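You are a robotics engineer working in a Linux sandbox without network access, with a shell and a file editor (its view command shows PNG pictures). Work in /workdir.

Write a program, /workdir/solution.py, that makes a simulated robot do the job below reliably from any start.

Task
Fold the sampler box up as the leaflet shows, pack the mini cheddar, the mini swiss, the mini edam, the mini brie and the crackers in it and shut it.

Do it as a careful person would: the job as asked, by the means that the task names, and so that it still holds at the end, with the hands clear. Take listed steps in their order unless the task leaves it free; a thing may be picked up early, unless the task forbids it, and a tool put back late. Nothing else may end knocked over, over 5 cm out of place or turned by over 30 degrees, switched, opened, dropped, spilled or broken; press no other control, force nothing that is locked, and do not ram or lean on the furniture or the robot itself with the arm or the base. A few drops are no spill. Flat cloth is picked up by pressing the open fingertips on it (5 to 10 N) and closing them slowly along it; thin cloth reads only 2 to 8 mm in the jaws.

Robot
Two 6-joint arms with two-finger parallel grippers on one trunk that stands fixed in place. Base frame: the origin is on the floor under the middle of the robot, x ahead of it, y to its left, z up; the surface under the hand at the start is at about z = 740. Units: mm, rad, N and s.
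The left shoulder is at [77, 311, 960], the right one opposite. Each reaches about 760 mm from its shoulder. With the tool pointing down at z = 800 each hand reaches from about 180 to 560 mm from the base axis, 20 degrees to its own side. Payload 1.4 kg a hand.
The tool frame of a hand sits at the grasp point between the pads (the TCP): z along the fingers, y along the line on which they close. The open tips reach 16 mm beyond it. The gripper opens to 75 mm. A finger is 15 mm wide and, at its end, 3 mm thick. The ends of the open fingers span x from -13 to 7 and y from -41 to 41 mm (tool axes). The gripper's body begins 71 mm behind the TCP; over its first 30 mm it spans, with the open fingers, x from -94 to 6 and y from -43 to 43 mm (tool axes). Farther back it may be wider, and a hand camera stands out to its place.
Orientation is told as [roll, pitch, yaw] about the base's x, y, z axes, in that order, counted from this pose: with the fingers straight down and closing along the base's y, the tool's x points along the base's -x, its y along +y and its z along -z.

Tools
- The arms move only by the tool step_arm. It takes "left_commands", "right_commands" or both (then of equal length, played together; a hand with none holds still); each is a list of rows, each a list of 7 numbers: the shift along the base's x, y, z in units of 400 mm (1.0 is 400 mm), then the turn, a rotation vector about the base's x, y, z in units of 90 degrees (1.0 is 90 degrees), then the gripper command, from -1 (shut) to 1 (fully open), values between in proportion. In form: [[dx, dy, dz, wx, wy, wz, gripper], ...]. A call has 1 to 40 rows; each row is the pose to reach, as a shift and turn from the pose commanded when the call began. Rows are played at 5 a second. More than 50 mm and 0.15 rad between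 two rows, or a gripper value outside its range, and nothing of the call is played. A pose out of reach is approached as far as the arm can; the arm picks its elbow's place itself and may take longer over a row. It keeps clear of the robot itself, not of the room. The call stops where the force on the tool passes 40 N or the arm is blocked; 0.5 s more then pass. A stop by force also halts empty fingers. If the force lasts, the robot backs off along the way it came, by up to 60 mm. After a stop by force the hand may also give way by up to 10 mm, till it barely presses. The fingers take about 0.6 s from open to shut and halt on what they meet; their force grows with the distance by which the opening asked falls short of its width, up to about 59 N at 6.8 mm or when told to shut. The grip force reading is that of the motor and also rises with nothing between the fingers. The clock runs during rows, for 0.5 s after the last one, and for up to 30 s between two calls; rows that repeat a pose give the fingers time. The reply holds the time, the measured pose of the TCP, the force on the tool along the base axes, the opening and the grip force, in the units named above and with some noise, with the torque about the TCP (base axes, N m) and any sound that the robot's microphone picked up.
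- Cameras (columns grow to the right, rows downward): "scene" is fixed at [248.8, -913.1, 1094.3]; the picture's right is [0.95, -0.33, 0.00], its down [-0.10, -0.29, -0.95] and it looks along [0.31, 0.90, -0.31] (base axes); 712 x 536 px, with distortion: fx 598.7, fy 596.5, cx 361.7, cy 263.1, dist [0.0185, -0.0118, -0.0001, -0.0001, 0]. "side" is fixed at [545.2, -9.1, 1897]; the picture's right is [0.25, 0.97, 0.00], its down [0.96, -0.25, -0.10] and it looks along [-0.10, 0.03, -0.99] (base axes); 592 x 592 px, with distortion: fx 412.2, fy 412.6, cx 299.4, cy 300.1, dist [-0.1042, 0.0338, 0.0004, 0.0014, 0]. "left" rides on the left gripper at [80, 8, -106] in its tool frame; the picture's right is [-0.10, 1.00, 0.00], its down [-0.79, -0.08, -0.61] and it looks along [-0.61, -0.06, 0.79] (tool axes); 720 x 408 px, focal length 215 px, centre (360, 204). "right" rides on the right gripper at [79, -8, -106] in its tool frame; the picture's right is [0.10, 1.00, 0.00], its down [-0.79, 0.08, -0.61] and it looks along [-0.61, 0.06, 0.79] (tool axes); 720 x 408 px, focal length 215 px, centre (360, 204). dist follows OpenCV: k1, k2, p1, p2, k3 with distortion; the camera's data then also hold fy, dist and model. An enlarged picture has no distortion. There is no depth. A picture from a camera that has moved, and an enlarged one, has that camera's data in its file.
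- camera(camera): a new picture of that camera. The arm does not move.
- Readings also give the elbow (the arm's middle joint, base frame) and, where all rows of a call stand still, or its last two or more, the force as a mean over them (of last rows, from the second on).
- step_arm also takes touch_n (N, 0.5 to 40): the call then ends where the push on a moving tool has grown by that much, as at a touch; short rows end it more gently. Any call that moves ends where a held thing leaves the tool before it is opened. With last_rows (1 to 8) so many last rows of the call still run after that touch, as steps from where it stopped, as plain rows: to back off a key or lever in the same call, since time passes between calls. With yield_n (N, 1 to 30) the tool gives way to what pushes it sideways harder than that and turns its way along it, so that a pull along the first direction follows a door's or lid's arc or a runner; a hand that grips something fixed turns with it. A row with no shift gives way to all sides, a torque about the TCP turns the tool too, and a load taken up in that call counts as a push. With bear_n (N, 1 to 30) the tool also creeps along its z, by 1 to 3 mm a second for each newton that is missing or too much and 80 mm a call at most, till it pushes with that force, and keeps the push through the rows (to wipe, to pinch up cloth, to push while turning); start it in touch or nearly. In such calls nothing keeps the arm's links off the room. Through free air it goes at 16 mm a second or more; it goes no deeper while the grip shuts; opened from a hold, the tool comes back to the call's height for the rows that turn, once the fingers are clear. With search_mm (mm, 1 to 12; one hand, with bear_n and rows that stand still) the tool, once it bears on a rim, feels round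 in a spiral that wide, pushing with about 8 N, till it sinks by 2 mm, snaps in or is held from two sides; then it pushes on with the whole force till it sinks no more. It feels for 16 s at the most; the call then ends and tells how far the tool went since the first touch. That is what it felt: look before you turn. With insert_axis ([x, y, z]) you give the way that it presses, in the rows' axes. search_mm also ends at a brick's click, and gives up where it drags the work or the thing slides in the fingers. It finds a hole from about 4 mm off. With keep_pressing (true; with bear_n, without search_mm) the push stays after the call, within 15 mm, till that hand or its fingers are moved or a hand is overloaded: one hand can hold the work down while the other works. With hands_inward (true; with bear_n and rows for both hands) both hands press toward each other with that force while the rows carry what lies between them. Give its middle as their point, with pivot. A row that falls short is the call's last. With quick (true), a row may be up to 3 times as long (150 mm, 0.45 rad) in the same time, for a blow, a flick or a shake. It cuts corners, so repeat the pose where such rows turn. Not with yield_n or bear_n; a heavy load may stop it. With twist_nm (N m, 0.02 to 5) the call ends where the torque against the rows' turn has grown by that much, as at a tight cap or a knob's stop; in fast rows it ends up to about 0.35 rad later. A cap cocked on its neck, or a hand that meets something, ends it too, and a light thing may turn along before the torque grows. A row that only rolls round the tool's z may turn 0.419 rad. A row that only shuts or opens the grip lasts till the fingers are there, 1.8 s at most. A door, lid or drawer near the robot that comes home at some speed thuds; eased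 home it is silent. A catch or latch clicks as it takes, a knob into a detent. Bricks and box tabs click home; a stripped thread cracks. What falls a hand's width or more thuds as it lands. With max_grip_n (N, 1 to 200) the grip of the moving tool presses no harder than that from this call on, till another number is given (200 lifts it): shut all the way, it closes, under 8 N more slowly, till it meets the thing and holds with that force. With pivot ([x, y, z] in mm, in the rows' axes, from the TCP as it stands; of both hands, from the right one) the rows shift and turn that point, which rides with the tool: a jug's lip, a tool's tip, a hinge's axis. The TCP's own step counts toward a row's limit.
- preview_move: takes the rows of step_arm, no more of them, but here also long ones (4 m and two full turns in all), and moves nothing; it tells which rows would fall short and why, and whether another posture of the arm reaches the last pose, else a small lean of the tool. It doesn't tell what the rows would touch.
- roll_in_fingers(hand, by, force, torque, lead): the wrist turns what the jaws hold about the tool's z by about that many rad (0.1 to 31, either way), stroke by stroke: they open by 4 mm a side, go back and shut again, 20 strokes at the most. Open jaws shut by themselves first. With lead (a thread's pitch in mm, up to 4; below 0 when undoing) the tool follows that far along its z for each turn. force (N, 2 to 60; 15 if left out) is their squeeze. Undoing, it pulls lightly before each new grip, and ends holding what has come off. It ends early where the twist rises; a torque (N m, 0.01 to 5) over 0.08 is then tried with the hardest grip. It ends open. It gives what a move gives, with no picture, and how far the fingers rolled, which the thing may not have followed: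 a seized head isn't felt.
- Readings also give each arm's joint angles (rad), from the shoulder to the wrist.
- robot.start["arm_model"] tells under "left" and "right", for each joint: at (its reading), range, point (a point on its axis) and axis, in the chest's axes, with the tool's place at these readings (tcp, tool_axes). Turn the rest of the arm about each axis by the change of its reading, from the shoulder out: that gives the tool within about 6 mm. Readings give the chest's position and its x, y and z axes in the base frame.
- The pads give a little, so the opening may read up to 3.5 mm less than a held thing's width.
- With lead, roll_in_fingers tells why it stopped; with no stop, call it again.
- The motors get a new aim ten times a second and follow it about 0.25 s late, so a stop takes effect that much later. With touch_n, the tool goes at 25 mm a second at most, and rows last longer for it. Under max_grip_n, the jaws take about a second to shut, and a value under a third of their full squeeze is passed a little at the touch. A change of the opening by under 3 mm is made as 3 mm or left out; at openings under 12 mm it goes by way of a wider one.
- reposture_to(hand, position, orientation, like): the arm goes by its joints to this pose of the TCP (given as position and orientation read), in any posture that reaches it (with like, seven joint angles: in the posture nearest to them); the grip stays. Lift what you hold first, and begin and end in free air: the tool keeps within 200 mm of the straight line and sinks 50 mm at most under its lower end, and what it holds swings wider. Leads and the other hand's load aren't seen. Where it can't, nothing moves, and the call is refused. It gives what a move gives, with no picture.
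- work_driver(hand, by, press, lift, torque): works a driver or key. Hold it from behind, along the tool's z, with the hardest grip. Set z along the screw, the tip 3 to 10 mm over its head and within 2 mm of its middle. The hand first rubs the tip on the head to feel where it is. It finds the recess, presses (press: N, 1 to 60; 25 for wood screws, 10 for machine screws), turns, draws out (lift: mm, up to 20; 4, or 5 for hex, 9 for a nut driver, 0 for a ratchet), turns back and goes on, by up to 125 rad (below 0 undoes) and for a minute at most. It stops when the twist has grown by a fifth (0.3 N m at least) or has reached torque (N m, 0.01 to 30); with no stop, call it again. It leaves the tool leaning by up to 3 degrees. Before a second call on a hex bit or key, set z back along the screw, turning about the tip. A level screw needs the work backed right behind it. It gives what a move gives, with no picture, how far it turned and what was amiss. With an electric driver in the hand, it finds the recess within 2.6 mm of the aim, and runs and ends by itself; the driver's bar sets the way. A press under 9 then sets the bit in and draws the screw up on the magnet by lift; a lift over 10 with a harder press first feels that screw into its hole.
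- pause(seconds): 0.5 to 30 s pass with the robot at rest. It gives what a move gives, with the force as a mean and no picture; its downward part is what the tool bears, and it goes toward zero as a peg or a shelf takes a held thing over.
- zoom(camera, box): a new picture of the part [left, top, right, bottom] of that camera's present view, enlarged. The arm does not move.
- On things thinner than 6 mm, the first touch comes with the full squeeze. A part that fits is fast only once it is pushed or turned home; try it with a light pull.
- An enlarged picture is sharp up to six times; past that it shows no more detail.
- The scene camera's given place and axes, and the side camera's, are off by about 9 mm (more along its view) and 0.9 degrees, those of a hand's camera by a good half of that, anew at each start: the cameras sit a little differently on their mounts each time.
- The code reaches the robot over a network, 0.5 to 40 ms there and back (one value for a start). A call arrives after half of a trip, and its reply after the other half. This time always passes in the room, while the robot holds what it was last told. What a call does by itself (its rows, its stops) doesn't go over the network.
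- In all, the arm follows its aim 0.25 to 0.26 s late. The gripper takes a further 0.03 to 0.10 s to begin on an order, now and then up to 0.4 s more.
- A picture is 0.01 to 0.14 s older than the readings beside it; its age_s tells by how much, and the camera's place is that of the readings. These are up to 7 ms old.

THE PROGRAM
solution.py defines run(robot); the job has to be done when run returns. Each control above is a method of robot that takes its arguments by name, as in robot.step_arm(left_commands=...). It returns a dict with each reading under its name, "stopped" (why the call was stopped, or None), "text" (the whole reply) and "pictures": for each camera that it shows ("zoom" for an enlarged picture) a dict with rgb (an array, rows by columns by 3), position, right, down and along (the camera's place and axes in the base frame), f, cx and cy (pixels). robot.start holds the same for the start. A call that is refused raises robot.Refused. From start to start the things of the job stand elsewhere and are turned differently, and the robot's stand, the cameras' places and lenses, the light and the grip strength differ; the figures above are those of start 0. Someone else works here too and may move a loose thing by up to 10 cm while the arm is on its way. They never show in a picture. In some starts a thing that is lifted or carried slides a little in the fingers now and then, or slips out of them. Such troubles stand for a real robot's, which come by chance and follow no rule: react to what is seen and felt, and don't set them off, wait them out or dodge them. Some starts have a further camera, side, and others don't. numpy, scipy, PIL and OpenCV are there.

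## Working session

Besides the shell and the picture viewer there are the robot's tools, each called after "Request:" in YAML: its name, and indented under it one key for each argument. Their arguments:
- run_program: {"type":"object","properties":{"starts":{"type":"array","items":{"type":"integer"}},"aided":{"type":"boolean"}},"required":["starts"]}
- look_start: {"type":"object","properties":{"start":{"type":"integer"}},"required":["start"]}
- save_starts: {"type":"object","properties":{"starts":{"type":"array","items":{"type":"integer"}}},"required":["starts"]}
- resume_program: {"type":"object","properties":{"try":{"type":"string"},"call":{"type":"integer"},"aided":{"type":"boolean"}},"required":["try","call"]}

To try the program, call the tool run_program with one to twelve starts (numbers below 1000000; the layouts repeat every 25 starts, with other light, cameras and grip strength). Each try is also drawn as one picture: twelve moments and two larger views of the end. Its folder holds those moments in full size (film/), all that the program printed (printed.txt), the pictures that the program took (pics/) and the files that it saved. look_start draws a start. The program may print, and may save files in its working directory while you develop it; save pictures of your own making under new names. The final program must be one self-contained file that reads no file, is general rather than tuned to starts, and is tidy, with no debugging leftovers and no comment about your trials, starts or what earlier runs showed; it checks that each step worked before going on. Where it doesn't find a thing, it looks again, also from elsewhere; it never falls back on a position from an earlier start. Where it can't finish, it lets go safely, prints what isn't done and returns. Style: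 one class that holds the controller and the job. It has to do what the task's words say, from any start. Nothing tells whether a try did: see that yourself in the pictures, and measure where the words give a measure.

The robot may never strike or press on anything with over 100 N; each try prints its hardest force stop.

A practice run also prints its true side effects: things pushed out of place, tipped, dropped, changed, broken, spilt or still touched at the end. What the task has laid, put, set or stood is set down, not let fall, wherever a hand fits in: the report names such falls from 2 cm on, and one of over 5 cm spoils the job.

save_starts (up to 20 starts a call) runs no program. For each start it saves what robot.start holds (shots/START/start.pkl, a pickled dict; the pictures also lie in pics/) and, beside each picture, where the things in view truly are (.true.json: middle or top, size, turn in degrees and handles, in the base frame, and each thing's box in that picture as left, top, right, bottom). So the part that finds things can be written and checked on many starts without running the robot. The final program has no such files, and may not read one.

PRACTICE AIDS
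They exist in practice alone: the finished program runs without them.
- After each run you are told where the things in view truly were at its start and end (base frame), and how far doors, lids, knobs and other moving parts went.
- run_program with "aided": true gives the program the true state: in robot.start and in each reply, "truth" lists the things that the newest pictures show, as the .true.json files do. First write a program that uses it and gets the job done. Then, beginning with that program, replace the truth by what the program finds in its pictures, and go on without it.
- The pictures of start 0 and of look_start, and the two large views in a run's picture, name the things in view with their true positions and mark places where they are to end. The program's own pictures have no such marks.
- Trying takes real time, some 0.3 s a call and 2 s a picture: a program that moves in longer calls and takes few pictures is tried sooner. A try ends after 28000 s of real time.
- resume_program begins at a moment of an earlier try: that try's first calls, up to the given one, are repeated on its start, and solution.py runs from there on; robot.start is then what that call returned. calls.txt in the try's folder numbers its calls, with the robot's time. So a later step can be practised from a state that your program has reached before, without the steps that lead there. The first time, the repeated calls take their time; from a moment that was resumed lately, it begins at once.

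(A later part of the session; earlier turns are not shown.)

```bash
cd /workdir && cat src/strokes.py
```

```text
from planner import *

# Panels that begin flat on the table: their length, and the stretch of their crease where the fingers fit.
FLAT_FOLDS = {"side": (53.3, (-80, 80)), "wing": (45.0, (220, 312)), "flap": (44.5, (-65, 65)), "inner": (51.3, (-22, 22))}
CREASE_MOMENT = 265.0
LIFT_TOP = 48.0
PALM, PALM_PITCH = vec(-94, 0, -78), -22.0
FLIPS, PITCHES = spread((1, -1)), (-15, 0, 15, 30)
GRIPS = {(flip, pitch): 0.015 * abs(pitch) for flip in FLIPS for pitch in (-30, -15, 0, 15, 28, 38, 47)}


class Strokes(Planner):
    # ---- strokes on the box

    def crease(self, name, along=0.0):
        """A point on a crease, the way out along the unfolded panel and the way that the panel folds."""
        panel = PANELS[name]
        R, t = self.frames()[panel.parent]
        return t + apply(R, panel.point + np.abs(panel.axis) * along), R @ panel.out, R[:, 2]

    def edge_key(self, name, edge, angles, R, gap, touch, force, depth, clear=0.0, step=6.0, slope=0.0):
        """The finger, reaching depth past a point on a panel's edge, pushes on its outer face."""
        axes, origin = self.frames(**angles)[name]
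        normal, radial = axes[..., 2], axes @ PANELS[name].out
        across, corner = np.cross(radial, normal), origin + apply(axes, edge - UP * CARD / 2)
        down = apply(turn(across * rad(-slope)), unit(R[..., 2] - across * dot(R[..., 2], across)))
        by_tip = dot(down, normal) > 0
        down, facing = np.where(by_tip, -radial, down), np.where(by_tip, normal, np.cross(down, across))
        slant = np.maximum(np.arccos(np.clip(dot(facing, normal), -1, 1)) - rad(25), 0)
        return key(corner + depth * down - clear * facing, R, gap, force * (normal - np.tan(slant) * radial), step, touch, angles)

    def pin_options(self, h, panel, spots, blocks, force=24.0):
        """The open fingers hold a panel down on the table."""
        def family(spot, heading, pitch):
            R, point = hand_axes(AHEAD, pitch=pitch, skew=heading), self.spot(panel, spot[:, :1], spot[:, 1:], 2.5)
            on = key(point, R, 65, touch=(low_corner(pitch), 0))
            return [raised(on, 65), raised(on, 6), raised(on, -1, step=4), key(point, R, 65, -force * UP, touch=(low_corner(pitch), 0))]

        spots = {spot: cost for spot, cost in spots.items() if self.spot(panel, *spot)[0] > self.table[0][0] + 40}
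        choices = {"spot": spots, "heading": spread(range(0, 360, 24)), "pitch": spread(PITCHES, 0.008)}
        return self.options(h, family, choices, ("base", "lid", "back", "front", "top"), blocks=self.obstacles() + blocks, keep=200)

    def pinned(self, strokes, panel, spots, cost=None):
        """The best stroke of either hand, with the other hand holding a panel down."""
        plans = []
        for h in HANDS:
            options = strokes(h)
            plans.append(self.best_pair(options, options and self.pin_options(OTHER[h], panel, spots, self.swept(options[0].keys)), cost))
        return best_plan(plans)

    def lift_options(self, h, name):
        """One fingertip holds the card down by a crease, the other nips the panel's edge and lifts it, twice."""
        length, stretch = FLAT_FOLDS[name.strip("+-")]
        (_, out, up), inside, wide = self.crease(name), 12.0, length + 22

        def reach(angle):
            outward, upward = inside + length * cos(angle) + 0.5 * sin(angle), length * sin(angle) - 0.5 * cos(angle) - 2.5
            return outward * out + upward * up, np.degrees(np.arctan2(upward, outward))

        def family(along, flip, pitch):
            inner = self.crease(name, along)[0] - inside * out + 2.5 * up

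            def pose(angle, lift, force, outer_force, gap=None, since=0, **more):
                span, slope = reach(angle)
                R = hand_axes(out, reach(since)[1] - reach(0)[1] - slope, pitch, flip)
                return key(inner + lift * up, R, gap or norm(span), -(force + outer_force) * up, touch=(low_corner(pitch), -flip),
                           angles={name: angle}, couple=np.cross(span, -outer_force * up), **more)

            def nip(since, angles):
                return ([pose(0, 0, 22, 5, wide), pose(0, 0, 22, 5, opening=0)]
                        + [pose(a, 0, 28, -ramp(a, since, since + 15) * CREASE_MOMENT / length, since=since, opening=0) for a in angles]
                        + [pose(angles[-1] / 2, 0, 15, 0, since=since, opening=0), pose(angles[-1] / 2, 0, 4, 0, wide, since)])

            return ([pose(0, 65, 0, 0, wide), pose(0, 6, 0, 0, wide, step=10), pose(0, -2, 0, 0, wide, step=3)]
                    + nip(0, (1.5, 3, 5, 7, 9, 12, 15, 18, 22)) + nip(6, np.r_[8, 10, 13, 17, np.linspace(22, LIFT_TOP, 5)])
                    + [pose(LIFT_TOP / 2, 65, 0, 0, wide, 6, step=18)])

        def cost(along):
            """The inner finger needs the table under it, and the outer one must not catch on the table's edge."""
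            hinge, edge = self.crease(name, along)[0][0], self.table[0][0]
            caught = hinge + (length + 18) * out[0] < edge < hinge + length * out[0] + 6
            return 0.001 * abs(along) + 2.5 * caught + 5 * (hinge - inside * out[0] < edge + 8)

        choices = {"along": {along: cost(along) for along in np.linspace(*stretch, 5)}, "flip": FLIPS, "pitch": spread(PITCHES, 0.03)}
        return self.options(h, family, choices, (name, PANELS[name].parent, "front"))

    def plan_lift(self, name):
        return best_alone(stroke for h in HANDS for stroke in self.lift_options(h, name))

    def fold_options(self, h, name, top):
        """A pad under a lifted edge pushes the panel over to top degrees and eases it back."""
        length, stretch = FLAT_FOLDS[name.strip("+-")]
        panel, start, out = PANELS[name], self.angles[name], self.outward(name)

        def need(angle):
            ears_on_floor = 0.45 * max(angle - 131, 0) * (name in SIDES)
            return ramp(angle, start, start + 12) * CREASE_MOMENT / (length - 10 * (angle > 60)) + ears_on_floor

        def family(along, flip, skew, lean, pitch):
            edge = panel.point + np.abs(panel.axis) * along + length * panel.out
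            depth = np.clip((length * sin(start) - 2) / cos(lean), 4, 10)

            def pose(angle, force, **more):
                R = hand_axes(out, lean + (np.clip(lean, 0, 12) - lean) * ramp(angle, 60, 130), pitch, flip, skew)
                return self.edge_key(name, edge, {name: angle}, R, 75 - 33 * ramp(angle, 45, 90), (low_corner(pitch), flip), force,
                                     depth + (10 - depth) * ramp(angle + lean, 75, 100), **more)

            near = raised(pose(start, 0, clear=9), 9 * sin(lean), out * (2 + depth * sin(np.maximum(lean, 0))), 10)
            away = pose(rest_angle(top) - 3, 0, clear=10, step=10)
            angles = np.maximum.accumulate([start + 6, start + 14, 40, 55, 70, *np.linspace(90, top, 6)])
            return ([raised(near, 65), near, pose(start, 0, step=4)] + [pose(angle, need(angle)) for angle in angles]
                    + [pose(0.85 * top, 3, step=10), pose(0.7 * top, 1.5, step=10), away, raised(away, 45)])

        choices = {"along": spread(np.linspace(*stretch, 5), 0.001), "flip": FLIPS, "skew": spread((-15, 0, 15), 0.06),
                   "lean": spread((-5, 5, 15, 28), 0.03, 28), "pitch": spread(PITCHES, 0.012)}
        return self.options(h, family, choices, (name,))

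    def plan_fold(self, name, top):
        panel = PANELS[name]
        middle, along = ACROSS * 251 * (panel.parent == "lid"), np.abs(panel.axis)
        spots = {tuple((middle + a * panel.out + b * along)[:2]): 0.002 * (10 - a) for a in (-55, -20, 10) for b in (-70, -35, 0, 35, 70)}
        return self.pinned(lambda h: self.fold_options(h, name, top), panel.parent, spots,
                           lambda stroke, pin: 0.5 * ((stroke.pick["along"] - along[:2] @ pin.pick["spot"]) / 90) ** 2)

    def ear_options(self, h, name, top):
        """One finger sweeps an ear inward; the other, outside the wall, pinches it on to top degrees."""
        side = PANELS[name].parent
        sx, sy, out = PANELS[side].out[0], PANELS[name].out[1], self.outward(side)
        rest, first = self.angles[side], self.angles[name]

        def family(lean, pitch, flip, skew):
            R = hand_axes(out, lean, pitch, flip, skew)
            corner = np.where(dot(R[..., 0], self.outward(name)) < 0, 5, np.minimum(0.4 * pitch - 18, -5))

            def pose(angle, wall, clear, force=0.0, step=6.0):
                angles = {name: angle, side: wall}
                point = self.spot(name, sx * (120 + 9 * ramp(angle, 10, 80)), sy * (148 - 16 * ramp(angle, 25, 95)), -CARD / 2 - clear, **angles)
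                return key(point, R, 20 + 38 * ramp(angle, 0, 90), force * self.frames(**angles)[name][0][:, 2], step, (corner, -flip), angles)

            def pinch(angle, gap, **more):
                angles = {name: angle, side: 90 - lean}
                point = self.spot(side, sx * 129, sy * (98.2 - 34 * abs(cos(angle))), -CARD / 2, **angles)
                return key(point, R, gap, touch=(corner, flip), angles=angles, **more)

            near, away = pose(first, rest, 24, step=9), raised(pinch(120, 75), 0, 20 * out)
            sweep = np.maximum((first / 2 + 5, 15, 30, 45, 60, 80, 100, 120), first)
            return ([raised(near, 50), near, pose(first, rest, 9)]
                    + [pose(angle, min(rest + 3, 88), np.interp(angle, [0, 90, 120], [9, 4, 0]), 1.2, 7) for angle in sweep]
                    + [pinch(125, 36), pinch(top, 2 * CARD + 34 * sin(top), opening=0), pinch(120, 40), away, raised(away, 50)])

        choices = {"lean": spread((-10, 0, 10, 20), 0.02, 15), "pitch": spread(PITCHES, 0.015), "flip": FLIPS, "skew": spread((-15, 0, 15), 0.04)}
        return self.options(h, family, choices, (name, side), leeway=9)

    def plan_ear(self, name, top):
        spots = {(x, PANELS[name].out[1] * y): 0.4 * ((y - 120) / 90) ** 2 for x in (-50, 0, 50) for y in (-20, 20, 60, 115)}
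        return self.pinned(lambda h: self.ear_options(h, name, top), "base", spots)

    def roll_options(self, h):
        """The rear finger raises the front wall and rolls the inner wall over; the palm then presses its tabs home."""
        out, axes, start = self.outward("front"), frame_at(self.place)[0], self.angles
        depth = np.clip(self.spot("inner", 0, -212.6, -CARD / 2)[2] - TABLE - 5, 3, 10)

        def family(flip, lean, pitch, offset):
            along = offset * np.sign(dot(hand_axes(out, flip=flip)[..., 0], axes[:, 0]))

            def raising(front, bend, force, gap=3, clear=0, step=10):
                angles = {"front": max(front, start["front"]), "top": start["top"] + bend, "inner": start["inner"] + bend}
                return self.edge_key("inner", vec(along, -214, 0), angles, hand_axes(out, lean, pitch, flip), gap, (low_corner(pitch), -flip),
                                     force, depth + (21 - depth) * ramp(front, 5, 40), clear + 3, step, slope=-17)

            def rolling(over):
                reach = np.interp(over, [30, 90, 130, 165], [30, 32, 34, 36])
                y = -101 + reach * sin(over) - 3 * cos(over) + 4.5 * ramp(over, 90, 180)
                z = 60.5 + reach * cos(over) + 3 * sin(over)
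                span = y + 103.1 + np.interp(over, [30, 60, 95], [45, 12, 0])
                tilt = np.minimum(np.degrees(np.arctan2(max(z - 40, 0), span)), lean)
                push = axes @ [0, np.interp(over, [30, 70, 110, 150], [0.6, 0, 0, 0.3]), -np.interp(over, [30, 70, 110, 170], [0.6, 1, 1, 0.6])]
                return key(self.spot("base", along, y, z - CARD / 2), hand_axes(out, tilt, pitch + (PALM_PITCH - pitch) * ramp(over, 60, 140), flip),
                           np.minimum(span / cos(tilt), 72), 8 * push, touch=(0, -flip), angles={"front": 90, "top": 15, "inner": over - 15})

            def astride(gap, height=19.0, force=0.0, **more):
                R = hand_axes(out, 0, PALM_PITCH, flip)
                return key(self.spot("base", along, -98.3, height), R, gap, -force * UP, couple=np.cross(R @ PALM, -force * UP),
                           angles=dict.fromkeys(ROLLED, 90), **more)

            near = raising(0, 0, 0, clear=9)
            return ([raised(near, 65), near, raising(0, 0, 0, step=4)]
                    + [raising(front, min(front / 2, 7), 3 * ramp(front, 0, 10), step=8) for front in (5, 12, 25)]
                    + [raising(front, 7, 3, gap) for front, gap in ((40, 20), (60, 40), (78, 55))]
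                    + [rolling(over) for over in (30, 45, 60, 75, 90, 105, 120, 135, 150, 162)]
                    + [astride(9, force=force, opening=0) for force in (3, 35, 0)] + [astride(36, 24), astride(36, 90, step=15)])

        choices = {"flip": FLIPS, "lean": spread((28, 35), 0.03, 35), "offset": spread((40, 55), 0.01, 40), "pitch": spread((-20, -8, 8), 0.02, -8)}
        return self.options(h, family, choices, pressed=(*ROLLED, *EARS[:2]))

    def plan_roll(self):
        axes, origin = frame_at(self.place)
        spots = {(x, y): 0.004 * y for x in (-55, -25, 0, 25, 55) for y in (20, 40, 60)}
        return self.pinned(self.roll_options, "base", spots,
                           lambda stroke, pin: 0.5 * ((axes[:, 0] @ (stroke.keys[2].tip - origin) - pin.pick["spot"][0]) / 60) ** 2)

    def prop_options(self, h, wing):
        """A light grip on a wing bends the back wall up, with the lid; the wing turns between the pads."""
        out, hinge = self.outward(wing), frame_at(self.place)[0][:, 0]

        def family(flip, pitch, along):
            def pose(back, gap=3, **more):
                angles = {"back": back, "lid": min(back / 2, 8)}
                R = turn(hinge * rad(pitch * back / 60)) @ hand_axes(out, 90 - self.angles[wing], 0, flip)
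                return key(self.spot(wing, PANELS[wing].out[0] * 117, along, **angles) + R[..., 2] * 4, R, gap, angles=angles, step=14, **more)

            first = max(self.angles["back"], 0)
            near, rest = pose(first, 36), pose(12, 36)
            return ([raised(near, 80), raised(near, 35), near] + [pose(max(back, first), opening=0) for back in (0, 10, 25, 42, 60, 35, 12)]
                    + [rest, raised(rest, 50)])

        return self.options(h, family, {"flip": FLIPS, "pitch": spread((0, 15, 30), 0.005), "along": spread((240, 270, 300), 0.002, 300)}, pressed=WINGS)

    def plan_prop(self):
        spots = {(x, y): -0.002 * y for x in (-50, 0, 50) for y in (-55, -30, 0)}
        return self.pinned(lambda h: [stroke for wing in WINGS for stroke in self.prop_options(h, wing)], "base", spots)

    def swing_options(self, h, top, release):
        """A pad under the lid's end swings the back wall upright and the lid on to top degrees."""
        out, back, lid = self.outward("back"), self.angles["back"], self.angles["lid"]

        def family(along, flip, skew, lean, pitch):
            R = hand_axes(out, lean, pitch, flip, skew)

            def pose(back, lid, clear=0.0):
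                return self.edge_key("lid", vec(along, 349, 0), {"back": back, "lid": lid}, R, 75, (low_corner(pitch), flip), 0,
                                     15 + 10 * ramp(back, 15, 40), clear, 14)

            near, away = pose(back, lid, 15), pose(34, rest_angle(top) - 3, 25)
            return ([raised(near, 50, 40 * out), near] + [pose(back + u * (91 - back), lid + u * 12) for u in np.linspace(0, 1, 6)]
                    + [pose(91, angle) for angle in np.linspace(lid + 12, top, 7)[1:]]
                    + release * [pose(70, (top + rest_angle(top)) / 2), away, raised(away, 30, 20 * out)])

        choices = {"along": spread((-62, -30, 0, 30, 62), 0.002), "flip": FLIPS, "skew": spread((-20, 0, 20), 0.02),
                   "lean": spread((35, 45, 55), 0.01, 45), "pitch": spread((-20, 0, 20, 40), 0.01)}
        return self.options(h, family, choices, ("lid", "flap"))

    def plan_swing(self):
        spots = {(x, y): -0.002 * y for x in (-50, 0, 50) for y in (-70, -50)}
        return self.pinned(lambda h: self.swing_options(h, 13, True), "base", spots)

    def tuck_options(self, h):
        """One fingertip takes over the half-shut lid, the other folds the flap in; the first then presses the lid home."""
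        out, rest = self.outward("front"), self.angles["flap"]

        def family(along, flip, pitch, slant):
            def on_lid(lid, flap, behind, slant, clear=0.0, force=0.0, step=6.0):
                angles = {"back": 90, "lid": lid, "flap": flap}
                return key(self.spot("lid", along, 347.5 - behind, -CARD / 2 - clear, **angles), hand_axes(out, slant + lid - 90, pitch, flip),
                           75, -force * UP, step, (low_corner(pitch), -flip), angles)

            def on_flap(lid, flap, reach, force, clear):
                angles = {"back": 90, "lid": lid, "flap": flap}
                gap = np.minimum((reach * sin(flap) + CARD / 2 + clear) / sin(slant), 75)
                return key(self.spot("flap", along, 347.5 + reach, -CARD / 2, **angles), hand_axes(out, slant + lid - 90, pitch, flip), gap,
                           force * self.frames(**angles)["flap"][0][:, 2], 5, (low_corner(pitch), flip), angles)

            near, home = on_lid(58, rest, 20, 60, 12), on_lid(91, 90, 40, 18, force=7)
            return [raised(near, 45, 15 * out), near, on_lid(62, rest, 20, 56, step=4),
                    on_flap(63, rest, 36, 0, 0), on_flap(64, (rest + 110) / 2, 33, 3, 2), on_flap(66, 110, 30, 4.5, 4),
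                    on_flap(73, 110, 30, 4.5, 4), on_flap(79, 106, 28, 4, 2),
                    on_lid(80, 97, 40, 18), on_lid(86, 95, 40, 18, force=3), home, pushing(home, 0), raised(pushing(home, 0), 55)]

        choices = {"along": spread((-50, -25, 0, 25, 50), 0.003), "flip": FLIPS, "slant": spread((36, 45), 0.02, 36),
                   "pitch": spread((-30, *PITCHES), 0.01)}
        return self.options(h, family, choices, ("lid", "flap"), ROLLED)

    def brace_options(self, h, wall, along):
        """The shut fingers stand against the upright front or back wall."""
        out, angles = self.outward(wall), {"back": 90, "lid": 60}
        point = self.spot(wall, along, PANELS[wall].out[1] * 141, -CARD / 2 - 3, **angles)

        def family(tilt, spin, skew):
            R = hand_axes(out, tilt, skew=skew) @ turn(UP * rad(spin))
            near = key(point + 14 * out, R, 0, step=12, angles=angles)
            return [raised(near, 55, 35 * out), near] + [key(point, R, 0, -force * out, 4, angles=angles) for force in (0, 7)]

        choices = {"tilt": spread((28, 38, 48, 58), 0.01, 38), "spin": spread(range(0, 360, 45)), "skew": spread((-25, 0, 25), 0.01)}
        return self.options(h, family, choices, (wall, "lid"), (*SIDES, *EARS, "top", "inner"))

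    def plan_shut(self):
        rear = "right" if self.outward("back")[1] < 0 else "left"
        takeover = self.best_pair(self.tuck_options(OTHER[rear]), self.swing_options(rear, 58, False), during=slice(3))
        if not takeover.strokes:
            return takeover
        tuck, swing = takeover.strokes
        pairs = [self.best_pair([stroke], self.brace_options(OTHER[stroke.hand], wall, stroke.pick["along"]))
                 for stroke, wall in ((swing, "front"), (tuck, "back"))]
        return changed(min(takeover, *pairs, key=lambda pair: pair.score), strokes=[*pairs[0].strokes, *pairs[1].strokes])

    def shift_options(self, h, wall, places):
        """The fingers take an upright wall and slide the box through places."""
        panel, thickness = PANELS[wall], 9 if wall == "front" else CARD

        def family(along, flip, pitch):
            def astride(place, gap, **more):
                there = self.supposing(place=place)
                R, t = there.frames()[wall]
                point = t + apply(R, panel.point + np.abs(panel.axis) * along + 33 * panel.out + UP * (thickness - CARD) / 2)
                return key(point, hand_axes(there.outward(wall), 90 - self.angles[wall], pitch, flip), gap, **more)

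            first, last = astride(places[0], 40, step=12), astride(places[-1], 40)
            return ([raised(first, 60), raised(first, 30), first] + [astride(place, thickness, opening=0, step=10) for place in places]
                    + [last, raised(last, 60)])

        choices = {"along": spread((-40, 0, 40), 0.005, 0 if wall == "front" else 40), "flip": FLIPS, "pitch": spread(PITCHES, 0.01)}
        return self.options(h, family, choices, pressed=PANELS)

    def standing_walls(self):
        return ["front"] if self.latched() else [side for side in SIDES if self.angles[side] > 65]

    def latched(self):
        return abs(self.angles["front"] - 90) < 7 and self.angles["top"] + self.angles["inner"] > 168

    def plan_shift(self, places):
        return best_alone(stroke for h in HANDS for wall in self.standing_walls() for stroke in self.shift_options(h, wall, places))

    def supposing(self, **fields):
        """A copy of the present knowledge with something changed, to plan with."""
        other = copy(self)
        vars(other).update(fields)
        return other

    # ---- strokes on the goods

    def grasp_options(self, h, name, places, grips=GRIPS, packed=False, keep=40):
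        """The open hand comes down on an item at one of the places; in the box it has less room to spare."""
        item, (floor, height, spare, margin) = ITEMS[name], (CARD, 85, 8, -3) if packed else (0, 60, 24, 1)

        def family(place, grip):
            (axes, origin), flip, pitch = frame_at(place), grip[:, :1], grip[:, 1:]
            R, corner = hand_axes(axes[..., 1], 0, pitch, flip), low_corner(pitch)
            point = origin + axes[..., 0] * item.grip + UP * (floor + 5) + R[..., 0] * (corner + 2) + R[..., 2] * LEVEL * 7 / cos(pitch)
            down = key(point, R, item.width + spare, step=10, touch=(corner, 0))
            return [raised(down, height), raised(down, 28, step=14), down]

        return self.options(h, family, {"place": places, "grip": grips}, ("base",), blocks=self.obstacles(name, margin), keep=keep)

    def graspable(self, h, name, places, grips=GRIPS):
        return {tuple(o.pick["place"]) for o in self.grasp_options(h, name, places, grips, keep=1000) if o.margin > 1}

    def plan_move(self, name, places, packed=False):
        """The best grasp and set-down, by either hand, that bring an item to one of the places ({place: cost})."""
        plans = []
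        for h in HANDS:
            picks = {tuple(o.pick["grip"]): o for o in self.grasp_options(h, name, {tuple(self.items[name]): 0})}
            for put in self.grasp_options(h, name, places, {grip: o.cost - merit(min(o.margin, 1)) for grip, o in picks.items()}, packed):
                pick = picks[tuple(put.pick["grip"])]
                plans.append(plan_of([pick, put], min(pick.margin, put.margin), pick.cost + places[tuple(put.pick["place"])]))
        return best_plan(plans)

    def fetch_options(self, h, name, goals):
        """The fingertips on an item's top slide it to one of the goals ({place: cost})."""
        axes, origin = frame_at(self.items[name])
        top = origin + axes[:, 0] * ITEMS[name].grip + UP * ITEM_HEIGHT
        inward = unit((self.arms[h].points[0] - top) * LEVEL)

        def family(goal, tilt, spin):
            R, way = hand_axes(inward, tilt) @ turn(UP * rad(spin)), frame_at(goal)[1] - origin
            near, last = key(top + 10 * UP, R, 0, step=12), key(top + way, R, 0)
            slide = [key(top + way * u, R, 0, 2 * (u > 0) * unit(way) - 4 * UP, 9) for u in np.linspace(0, 1, 4)]
            return [raised(near, 45, 15 * inward), near, key(top, R, 0, step=4), *slide, last, raised(last, 50)]

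        choices = {"goal": goals, "tilt": spread((0, 12, 25, 35, 45, 55, 62, 69), 0.02, 12), "spin": spread(range(0, 360, 45))}
        return self.options(h, family, choices, blocks=self.obstacles(name))
```

```bash
cd /workdir && cat src/job.py src/sight.py
```

```text
from sight import *

ENOUGH = 0.85


class Job(Sight):
    # ---- carrying strokes out

    def arrive(self, stroke, item=None):
        """Bring the hand over the work, and see that the work is still where it was."""
        self.working = stroke.hand
        self.travel(stroke.hand, stroke.q[0], stroke.keys[0].gap, 2)
        self.confirm(item)

    def approach(self, stroke):
        """From over the work to the stroke's second key, just clear of it."""
        h, near = stroke.hand, stroke.keys[1]
        self.follow({h: [near]}, 1, 3)
        self.settle(h, near)
        if norm(self.miss(h, near)) > 14:
            raise Setback("the hand is held off its way")

    def begin(self, stroke, pin=None):
        self.arrive(pin or stroke)
        if pin:
            self.follow({pin.hand: pin.keys[1:]})
            self.working = stroke.hand
            self.travel(stroke.hand, stroke.q[0], stroke.keys[0].gap, 2)
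        self.approach(stroke)
        return stroke.hand, stroke.keys

    def finish(self, stroke, pin=None, **angles):
        self.angles.update(angles)
        self.stand_by(stroke.hand)
        if pin:
            self.withdraw(pin.hand, 65 * UP)
            self.stand_by(pin.hand)

    def lift(self, name, stroke):
        h, keys = self.begin(stroke)
        self.follow({h: keys[2:3]})
        for attempt in range(4):
            nip = keys[16:29] if attempt else keys[3:16]
            self.follow({h: nip[:1]}, 1)
            self.follow({h: nip[1:2]}, 4, max_grip_n=15)
            self.follow({h: nip[2:-2]})
            held = self.gap(h) > FLAT_FOLDS[name.strip("+-")][0] - 10
            self.follow({h: nip[-2:]}, 1)
            if attempt and held:
                break
        self.follow({h: keys[-1:]})
        self.finish(stroke, **{name: rest_angle(LIFT_TOP)})

    def fold(self, name, top, stroke, pin):
        h, keys = self.begin(stroke, pin)
        self.follow({h: keys[2:7]})
        self.follow({h: keys[7:-7]}, every=2, patience=2, max_grip_n=15)
        self.follow({h: keys[-7:-4]}, every=2, most=10, patience=2)
        self.settle(h, keys[-5], 2.5, 2, False, 10)
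        self.follow({h: keys[-4:]}, every=2)
        self.finish(stroke, pin, **{name: rest_angle(top)})

    def fold_ear(self, name, top, stroke, pin):
        h, keys = self.begin(stroke, pin)
        self.follow({h: keys[2:-4]}, every=2, patience=1, most=4)
        self.follow({h: keys[-4:-3]}, 3, max_grip_n=7)
        self.follow({h: keys[-3:]})
        self.finish(stroke, pin, **{name: rest_angle(top)})

    def roll(self, stroke, pin):
        h, keys = self.begin(stroke, pin)
        self.follow({h: keys[2:6]})
        self.follow({h: keys[6:9]}, every=2)
        self.follow({h: keys[9:-5]}, every=2, patience=1, max_grip_n=30)
        self.trim[h] = np.zeros(6)
        self.follow({h: keys[-5:-4]}, 3)
        self.follow({h: keys[-5:-4]}, 2, max_grip_n=12)
        for k in keys[-4:-2]:
            with suppress(Setback):
                self.follow({h: [k]}, 2)
        self.follow({h: keys[-2:]})
        self.finish(stroke, pin, front=90, top=80, inner=100)

    def prop(self, stroke, pin):
        h, keys = self.begin(stroke, pin)
        self.follow({h: keys[2:3]}, 1, 4)
        self.follow({h: keys[3:4]}, 4, max_grip_n=6)
        self.follow({h: keys[4:-2]}, every=4)
        self.follow({h: keys[-2:-1]}, 2)
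        self.follow({h: keys[-1:]})
        self.finish(stroke, pin, back=15, lid=-3)

    def swing(self, stroke, pin):
        h, keys = self.begin(stroke, pin)
        self.follow({h: keys[2:]}, every=4)
        self.finish(stroke, pin, back=32, lid=0)

    def brace(self, stroke):
        self.approach(stroke)
        self.follow({stroke.hand: stroke.keys[2:3]}, 1, 3)

    def shut(self, swing, front_brace, tuck, back_brace):
        rear, h = swing.hand, tuck.hand
        self.arrive(front_brace)
        self.brace(front_brace)
        self.travel(rear, swing.q[0], swing.keys[0].gap, 2)
        self.approach(swing)
        self.follow({rear: swing.keys[2:]}, 0, 4)
        self.angles.update(back=90, lid=58)
        self.follow({h: front_brace.keys[1::-1]})
        self.travel(h, tuck.q[0], tuck.keys[0].gap, 2)
        self.brace(tuck)
        self.withdraw(rear, -45 * swing.keys[-1].R[:, 2])
        self.travel(rear, back_brace.q[0], 0.0, 2)
        self.brace(back_brace)
        braced = back_brace.keys[-1]
        for k in tuck.keys[3:9]:
            self.follow({h: [k], rear: [pushing(braced, norm(k.push[:2]) / norm(braced.push[:2]))]}, 1, 3, most=4)
        for k in tuck.keys[9:]:
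            self.follow({h: [k]}, 1)
        self.follow({rear: back_brace.keys[1::-1]})
        self.angles.update(lid=90, flap=90)
        self.stand_by()

    def shift(self, goal, stroke):
        h, keys = self.begin(stroke)
        self.follow({h: keys[2:3]}, 1, 4)
        self.follow({h: keys[3:4]}, 4, max_grip_n=25)
        self.follow({h: keys[4:-2]}, 0, 3)
        self.settle(h, keys[-3], 1.5, 2)
        self.place = goal
        self.follow({h: keys[-2:-1]}, 2)
        self.follow({h: keys[-1:]})
        self.finish(stroke)

    def fetch(self, name, stroke):
        self.arrive(stroke, name)
        self.approach(stroke)
        self.follow({stroke.hand: stroke.keys[2:]})
        self.items[name] = stroke.pick["goal"]
        self.finish(stroke)

    def carry(self, name, pick, put):
        h, down = pick.hand, pick.keys[2]
        self.arrive(pick, name)
        self.approach(pick)
        self.follow({h: [down]}, 1, 4)
        self.follow({h: [changed(down, opening=0)]}, 5, max_grip_n=5)
        for _ in range(3):
            if self.reply[h + "_finger_force"] < 3:
                self.call("pause", seconds=0.5)
        if self.gap(h) < 15:
            raise Setback(f"the {name} was missed")
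        self.carrying = name
        try:
            self.follow({h: [changed(pick.keys[0], opening=0)]})
            self.set_down(name, put)
        except Setback:
            if self.carrying and self.gap(h) > 15:
                self.set_down(name, pick)
            raise
        finally:
            self.carrying = None
        self.finish(put)

    def set_down(self, name, stroke):
        h, (over, near, down) = stroke.hand, (changed(k, opening=0) for k in stroke.keys)
        self.travel(h, stroke.q[0], 0.0, 2)
        self.follow({h: [near]}, 1, 3)
        self.settle(h, near)
        self.follow({h: [down]}, 1, 4)
        self.carrying, self.items[name], opening = None, stroke.pick["place"], self.gap(h) + 8
        self.follow({h: [changed(down, opening=opening)]}, 3)
        self.follow({h: [changed(k, opening=opening) for k in (near, over)]})

    def retreat(self):
        """Let go, back out along the fingers and stand by."""
        for h in (self.working, OTHER[self.working]) * 2:
            p, R = self.pose(h)
            with suppress(Setback):
                if p[2] < TABLE + 150:
                    gripping = self.reply[h + "_finger_force"] > 2 and self.gap(h) > 1
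                    self.withdraw(h, -35 * R[:, 2], 35 * UP, gap=min(self.gap(h) + 20 * gripping, 75))
            with suppress(Setback):
                self.stand_by(h)

    # ---- deciding what to do

    def attempt(self, label, plan, action, *arguments, most=4):
        """Carry a plan out, unless it has none or has failed too often."""
        self.tries[label] = self.tries.get(label, 0) + 1
        if self.tries[label] > most:
            raise Stuck(label)
        if not plan.strokes:
            raise Setback(f"no way to {label}")
        action(*arguments, *plan.strokes)

    def panel_step(self, name, top, home):
        if self.angles[name] > 14:
            return step("fold the " + name, home, lambda job: job.plan_fold(name, top), partial(self.fold, name, top))

        def plan(job):
            lift, then = job.plan_lift(name), job.supposing(angles={**job.angles, name: 22}).plan_fold(name, top)
            return changed(min(lift, then, key=lambda p: p.score), strokes=lift.strokes)

        return step("lift the " + name, home, plan, partial(self.lift, name))

    def folding_steps(self):
        """The steps that the leaflet allows next; none once the box is folded up."""
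        a = self.angles

        def x_for(side):
            return 432 if self.outward(side)[0] < 0 else 400

        if not self.latched():
            sides = [side for side in SIDES if a[side] < 77 and all(a[ear] < 30 for ear in subtree(side)[1:])]
            ears = [ear for ear in EARS if a[ear] < 72]
            if sides:
                return [self.panel_step(side, 152, (x_for(side), 30)) for side in sides]
            if ears:
                return [step("fold the " + ear, (x_for(PANELS[ear].parent), 20), lambda job, ear=ear: job.plan_ear(ear, 175),
                             partial(self.fold_ear, ear, 175)) for ear in ears]
            if sum(a[name] for name in ROLLED) < 14:
                return [step("lift the inner wall", (432, 110), lambda job: job.plan_lift("inner"), partial(self.lift, "inner"))]
            return [step("roll the front wall", (425, 110), lambda job: job.plan_roll(), self.roll)]
        if a["back"] < 8:
            wings = [wing for wing in WINGS if a[wing] < 88]
            if wings:
                return [self.panel_step(wing, 172, (425, 110)) for wing in wings]
            if a["flap"] < 48:
                return [self.panel_step("flap", 106, (425, 110))]
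            return [step("raise the lid", (425, 110), lambda job: job.plan_prop(), self.prop)]
        if a["back"] < 24:
            return [step("fold the back wall", (425, 110), lambda job: job.plan_swing(), self.swing)]
        return []

    def home_place(self, home, dx=0.0, dy=0.0, dyaw=0.0):
        """The box square to the robot, with its lid to the side where it is now."""
        side = np.sign(self.outward("front")[1])
        return np.array([home[0] + dx, side * (home[1] + dy), self.place[2] + wrapped(np.pi * (side > 0) + rad(dyaw) - self.place[2])])

    def room_at(self, place, points):
        """Free room between points and the box at a place."""
        return np.min([block_room(panel_block(name, frame), points) for name, frame in panel_frames(place, self.angles).items()], 0)

    def fit_places(self, home):
        """Places near home where the box lies on the table and clear of the leaflet, the nearest first."""
        offsets = sorted(product((0, 14, -14, 28, -28, -42), (0, 40, -40), (0, 10, -10)), key=lambda d: norm(np.divide(d, (14, 35, 5))))
        for place in (self.home_place(home, *offset) for offset in offsets):
            corners = self.supposing(place=place).box_corners(12)
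            if place[0] > self.table[0][0] + 85 and all(block_room(block, corners).min() > 0 for block in self.furniture):
                yield place

    def is_near(self, place):
        return (np.abs(place - self.place) < (16, 40, rad(7))).all()

    def advance(self, steps):
        """Do one of the steps, or first make room for it or bring the box to where it can be done."""
        plan, chosen = max(((s.plan(self), s) for s in steps), key=lambda pair: pair[0].score)
        if plan.margin < ENOUGH or not self.is_near(self.home_place(chosen.home)):
            bare = self.supposing(items={})
            free, chosen = max(((s.plan(bare), s) for s in steps), key=lambda pair: pair[0].score)
            if self.standing_walls() and self.tries.get("make way to " + chosen.label, 0) < 3:
                best, goal = plan_of(), None
                for place in islice(self.fit_places(chosen.home), 20):
                    there = min(chosen.plan(bare.supposing(place=place)), bare.plan_shift(np.linspace(self.place, place, 4)),
                                key=lambda p: p.score)
                    if there.score > best.score:
                        best, goal = there, place
                    if there.margin >= ENOUGH and there.score > 1.5:
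                        break
                if best.score > free.score + 0.8 or goal is not None and not self.is_near(goal):
                    return self.bring_box(goal, "make way to " + chosen.label)
            plan = chosen.plan(self)
            if plan.margin < min(ENOUGH, free.margin - 0.15):
                tips = np.array([k.tip for stroke in free.strokes for k in stroke.keys])
                return self.set_aside(min(self.items, key=lambda name: norm(tips - frame_at(self.items[name])[1]).min()))
        self.attempt(chosen.label, plan, chosen.action)

    def bring_box(self, goal, label):
        places = np.linspace(self.place, goal, 4)
        for name in self.unpacked():
            centre = frame_at(self.items[name])[1][None] + UP * ITEM_HEIGHT / 2
            if min(self.room_at(place, centre)[0] for place in places[1:]) < 42:
                return self.set_aside(name)
        self.attempt(label, self.plan_shift(places), self.shift, goal)

    def unpacked(self):
        axes, origin = frame_at(self.place)
        return [name for name in ITEMS if name in self.items
                and not (self.latched() and (np.abs((frame_at(self.items[name])[1] - origin) @ axes) < 88).all())]

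    def clear_spots(self, name, points, room):
        """Which points of the table have room for an item."""
        points = points + UP * ITEM_HEIGHT / 2
        clear = (points[..., :2] > self.table[0] + 50).all(-1) & (points[..., :2] < self.table[1] - 50).all(-1)
        for block in self.obstacles(name):
            clear &= block_room(block, points) > room
        return clear & (self.room_at(self.place, points) > room)

    def spare_places(self, name):
        """Clear places within reach; crosswise to the arm is best, as an item can then be taken either way round."""
        places = {}
        for h in HANDS:
            foot = self.arms[h].points[0]
            rings = [(radius, rad(bearing) * np.sign(foot[1])) for radius in (300, 370, 440, 500, 560) for bearing in range(-38, 75, 8)]
            points = np.array([foot * LEVEL + TABLE * UP + radius * turn(UP * heading)[:, 0] for radius, heading in rings])
            for point, (_, heading), clear in zip(points, rings, self.clear_spots(name, points, 62)):
                for yaw in (0, 60, 90, 120, 180, -60, -90, -120) if clear else ():
                    places[point[0], point[1], heading + rad(yaw)] = 0.008 * abs(abs(yaw) - 90) + 0.002 * norm(point[:2] - self.items[name][:2])
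        return places

    def set_aside(self, name):
        """Put an item beyond the ends of the blank."""
        side = np.sign(self.outward("front")[1])
        self.relocate(name, {place: cost for place, cost in self.spare_places(name).items() if not -430 < side * place[1] < 400})

    def relocate(self, name, places):
        plan = self.plan_move(name, places)
        if plan.margin > 0.6:
            return self.attempt("move the " + name, plan, self.carry, name, most=6)
        self.attempt("fetch the " + name, self.plan_fetch(name), self.fetch, name, most=5)

    def plan_fetch(self, name):
        """The best slide toward an arm, along a clear way, to where the item can be grasped."""
        start, strokes = frame_at(self.items[name])[1], []
        for h in HANDS:
            foot, goals = self.arms[h].points[0], {}
            for way, bearing in product((50, 90, 130, 180, 230), range(-75, 76, 15)):
                path = start + np.linspace(0.3, 1, 6)[:, None] * way * (turn(UP * rad(bearing)) @ unit((foot - start) * LEVEL))
                if self.clear_spots(name, path, 40).all():
                    goals[(*path[-1, :2], self.items[name][2])] = (0.012 * max(norm((foot - path[-1]) * LEVEL) - 500, 0)
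                                                                   + 0.003 * way + 0.008 * abs(bearing))
            good = self.graspable(h, name, goals)
            strokes += self.fetch_options(h, name, {goal: cost + 2 * (goal not in good) for goal, cost in goals.items()})
        return best_alone(strokes)

    def slots(self, name):
        """Free places for an item in the box: the cheddar's is in the middle, and the wedges point to it."""
        axes, origin = frame_at(self.place)
        near = -np.sign(axes[0, 0])
        spots = {"cheddar": [(-11 * near, 0, 0)], "crackers": [(41 * near, y, 0) for y in (48, -48)]}.get(
            name, [(41 * sx, y, 90 - 90 * sx) for sx in (1, -1) for y in (48, -48)])
        places = [(*(origin + axes @ [x, y + 1.5, 0])[:2], self.place[2] + rad(yaw + extra)) for x, y, yaw in spots for extra in ITEMS[name].turns]
        return {place: 0.0 for place in places if all(norm(other[:2] - place[:2]) > 30 for n, other in self.items.items() if n != name)}

    def pack(self, name):
        """Lay an item in the box, or first to where a hand can take it the way that a free slot needs."""
        goal = next(self.fit_places((400, 20)), self.place)
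        if not self.is_near(goal) and self.tries.get("make way to pack", 0) < 3:
            return self.bring_box(goal, "make way to pack")
        plan = self.plan_move(name, self.slots(name), packed=True)
        if plan.margin > 0.6:
            return self.attempt("pack the " + name, plan, self.carry, name)
        places, good = self.spare_places(name), set()
        for h in HANDS:
            grips = {tuple(o.pick["grip"]): 0 for o in self.grasp_options(h, name, self.slots(name), packed=True) if o.margin > 0.8}
            good |= self.graspable(h, name, places, grips)
        self.relocate(name, {place: places[place] for place in good})

    def is_shut(self):
        return self.angles["back"] > 84 and self.angles["lid"] > 84

    def work(self):
        """Do the next thing that the job needs; False once there is none."""
        self.observe()
        if self.is_shut():
            return False
        steps = self.folding_steps()
        self.whim = 0.5 * max((self.tries.get(s.label, 0) for s in steps), default=0)
        if steps:
            self.advance(steps)
        elif self.unpacked():
            self.pack(self.unpacked()[0])
        else:
            self.advance([step("shut the lid", (405, 20), lambda job: job.plan_shut(), self.shut)])
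        return True

    def run(self):
        try:
            self.survey()
            self.loop()
        except (Setback, Stuck) as reason:
            print("Not done:", reason)

    def loop(self):
        for _ in range(90):
            try:
                if not self.work():
                    return
            except Setback as setback:
                print("Setback:", setback)
                self.retreat()
        raise Stuck("too many setbacks")
from strokes import *


class Sight(Strokes):
    # ---- calibration

    def survey(self):
        """Find the blank, and from it the joints' offsets and the cameras' true places."""
        for _ in range(4):
            self.find_blank()
            before = self.sight_blank(self.fixed[-1])
            sightings = []
            for h in HANDS:
                for q in self.survey_postures(h):
                    with suppress(Setback):
                        self.travel(h, q, 75.0, 2)
                        sightings.append((h, self.joints(h) - self.arms[h].offset, self.sight_blank(h, close=False)))
                self.stand_by(h)
            after = self.sight_blank(self.fixed[-1])
            origin = frame_at(self.place)[1]
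            if before and after and norm((origin - before.t) @ before.R - (origin - after.t) @ after.R) < 2.5:
                if self.calibrate_arms([sighting for sighting in sightings if sighting[2]]):
                    break
        else:
            raise Setback("the cameras could not be calibrated")
        for name in self.fixed:
            fit = self.sight_blank(name)
            if fit:
                self.mounts[name] = (fit.R, fit.t)
        self.find_furniture()

    def find_blank(self):
        for h in HANDS:
            self.play({h: (self.commands_for(h, self.joint_line(h, self.joints(h), self.parked(h))), 75.0)}, 1)
        self.place, match = locate_blank([self.look(name) for name in self.fixed])
        if match < 0.5:
            self.place, match = locate_blank([self.look(name) for name in self.cameras])
        self.find_furniture()

    def find_furniture(self):
        names = self.fixed if len(self.fixed) > 1 else self.cameras
        self.table, leaflet = locate_furniture([self.view(name) for name in names], self.place)
        self.furniture = [] if leaflet is None else [leaflet_block(leaflet)]

    def survey_postures(self, h, count=7, n=3000):
        """Varied postures from which the hand's camera sees much of the blank."""
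        axes, origin = frame_at(self.place)
        side, draw = np.sign(self.arms[h].points[0][1]), partial(self.chance.uniform, size=(n, 1))
        p = vec(draw(260, 500), side * draw(-40, 260), TABLE + draw(80, 170))
        R = turn(vec(draw(-0.5, 0.5), draw(-0.5, 0.5), 0)) @ turn(draw(-3, 3) * UP) @ DOWN
        q, room = inverse(self.arms[h], p, R)
        eye = p + R @ self.mounts[h][1]
        x, y, z = np.moveaxis((origin + FLAT_POINTS[::6] @ axes.T - eye[:, None]) @ (R @ self.mounts[h][0]), -1, 0)
        seen = ((abs(x) < 1.55 * z) & (y > -0.85 * z) & (y < np.where(abs(x) < 0.8 * z, -0.05, 0.85) * z)).mean(1)
        options = q[(room > 0.15) & (eye[:, 2] > TABLE + 130) & (seen > 0.45)]
        options = options[self.transit_room(h, options, 75.0) > 40]
        chosen = [options.mean(0)]
        for _ in range(count):
            chosen.append(options[norm((options[:, None] - np.array(chosen)) * [1.5, 1, 1, 1.3, 1.5, 0.6]).min(1).argmax()])
        return sorted(chosen[1:], key=lambda q: q[5])

    def sight_blank(self, name, close=True):
        """Where a camera must be for the flat blank to lie at its supposed place."""
        axes, origin = frame_at(self.place)
        picture, pose = self.look(name, origin + FLAT_POINTS @ axes.T if close else None, 30)
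        seen, _ = locate_blank([(picture, pose)], near=self.place)
        fit = fit_camera_to_blank(picture, pose, seen)
        if fit:
            spin = axes @ frame_at(seen)[0].T
            both = np.kron(np.eye(2), spin)
            return changed(fit, R=spin @ fit.R, t=spin @ (fit.t - frame_at(seen)[1]) + origin, information=both @ fit.information @ both.T)

    def calibrate_arms(self, sightings):
        """Fit the blank's place, the joints' offsets, the stands and the cameras' mounts; odd sightings are left out."""
        origin = frame_at(self.place)[1]
        scatter = np.diag([0.4 ** 2] * 3 + [rad(0.15) ** 2] * 3)
        scales = np.r_[40, 40, rad(4), np.tile(np.r_[rad([0.7, 1.3, 1.0, 2, 1.5, 2.5]), 3, 3, 3, rad([0.35] * 3), 7, 3, 3, rad([0.2, 0.4])], 2)]

        def unpack(x, h):
            own, foot = x[3 + 17 * HANDS.index(h):][:17], self.arms[h].points[0]
            lean = turn(vec(own[15], own[16] + STAND_LEAN, 0))
            return (changed(self.arms[h], offset=own[:6], stand=(lean, foot + own[12:15] - lean @ foot)),
                    (turn(own[9:12]) @ self.mounts[h][0], self.mounts[h][1] + own[6:9]))

        def misfit(scaled):
            x, out = scaled * scales, [scaled]
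            spin, models = turn(UP * x[2]), {h: unpack(x, h) for h in HANDS}
            for (h, q, fit), root in zip(sightings, roots):
                arm, (R, t) = models[h]
                p, tool = forward(arm, q + arm.offset)[:2]
                seen = spin @ (fit.t - origin) + origin + x[:3] * LEVEL
                out.append(root @ np.r_[p + tool @ t - seen, turn_of(tool @ R @ (spin @ fit.R).T)])
            return np.concatenate(out)

        while all(sum(sighting[0] == h for sighting in sightings) >= 4 for h in HANDS):
            roots = [np.linalg.cholesky(np.linalg.inv(scatter + 4 * np.linalg.inv(fit.information))).T for _, _, fit in sightings]
            result = least_squares(misfit, np.zeros(len(scales)), loss="soft_l1", f_scale=2.0)
            self.errors = errors = norm(result.fun[len(scales):].reshape(-1, 6))
            if errors.max() < 7:
                x = result.x * scales
                self.place = self.place + x[:3]
                for h in HANDS:
                    self.arms[h], self.mounts[h] = unpack(x, h)
                return True
            del sightings[errors.argmax()]
        return False

    # ---- watching

    def view(self, name, points=None):
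        picture, pose = self.look(name, points)
        return study(picture, pose, norm(pose[1] - frame_at(self.place)[1]))

    def box_corners(self, margin=25.0):
        points = np.vstack([t + np.c_[PANELS[name].outline, np.zeros(len(PANELS[name].outline))] @ R.T for name, (R, t) in self.frames().items()])
        return np.vstack([points + margin * shift for shift in (AHEAD, -AHEAD, ACROSS, -ACROSS, UP)])
```

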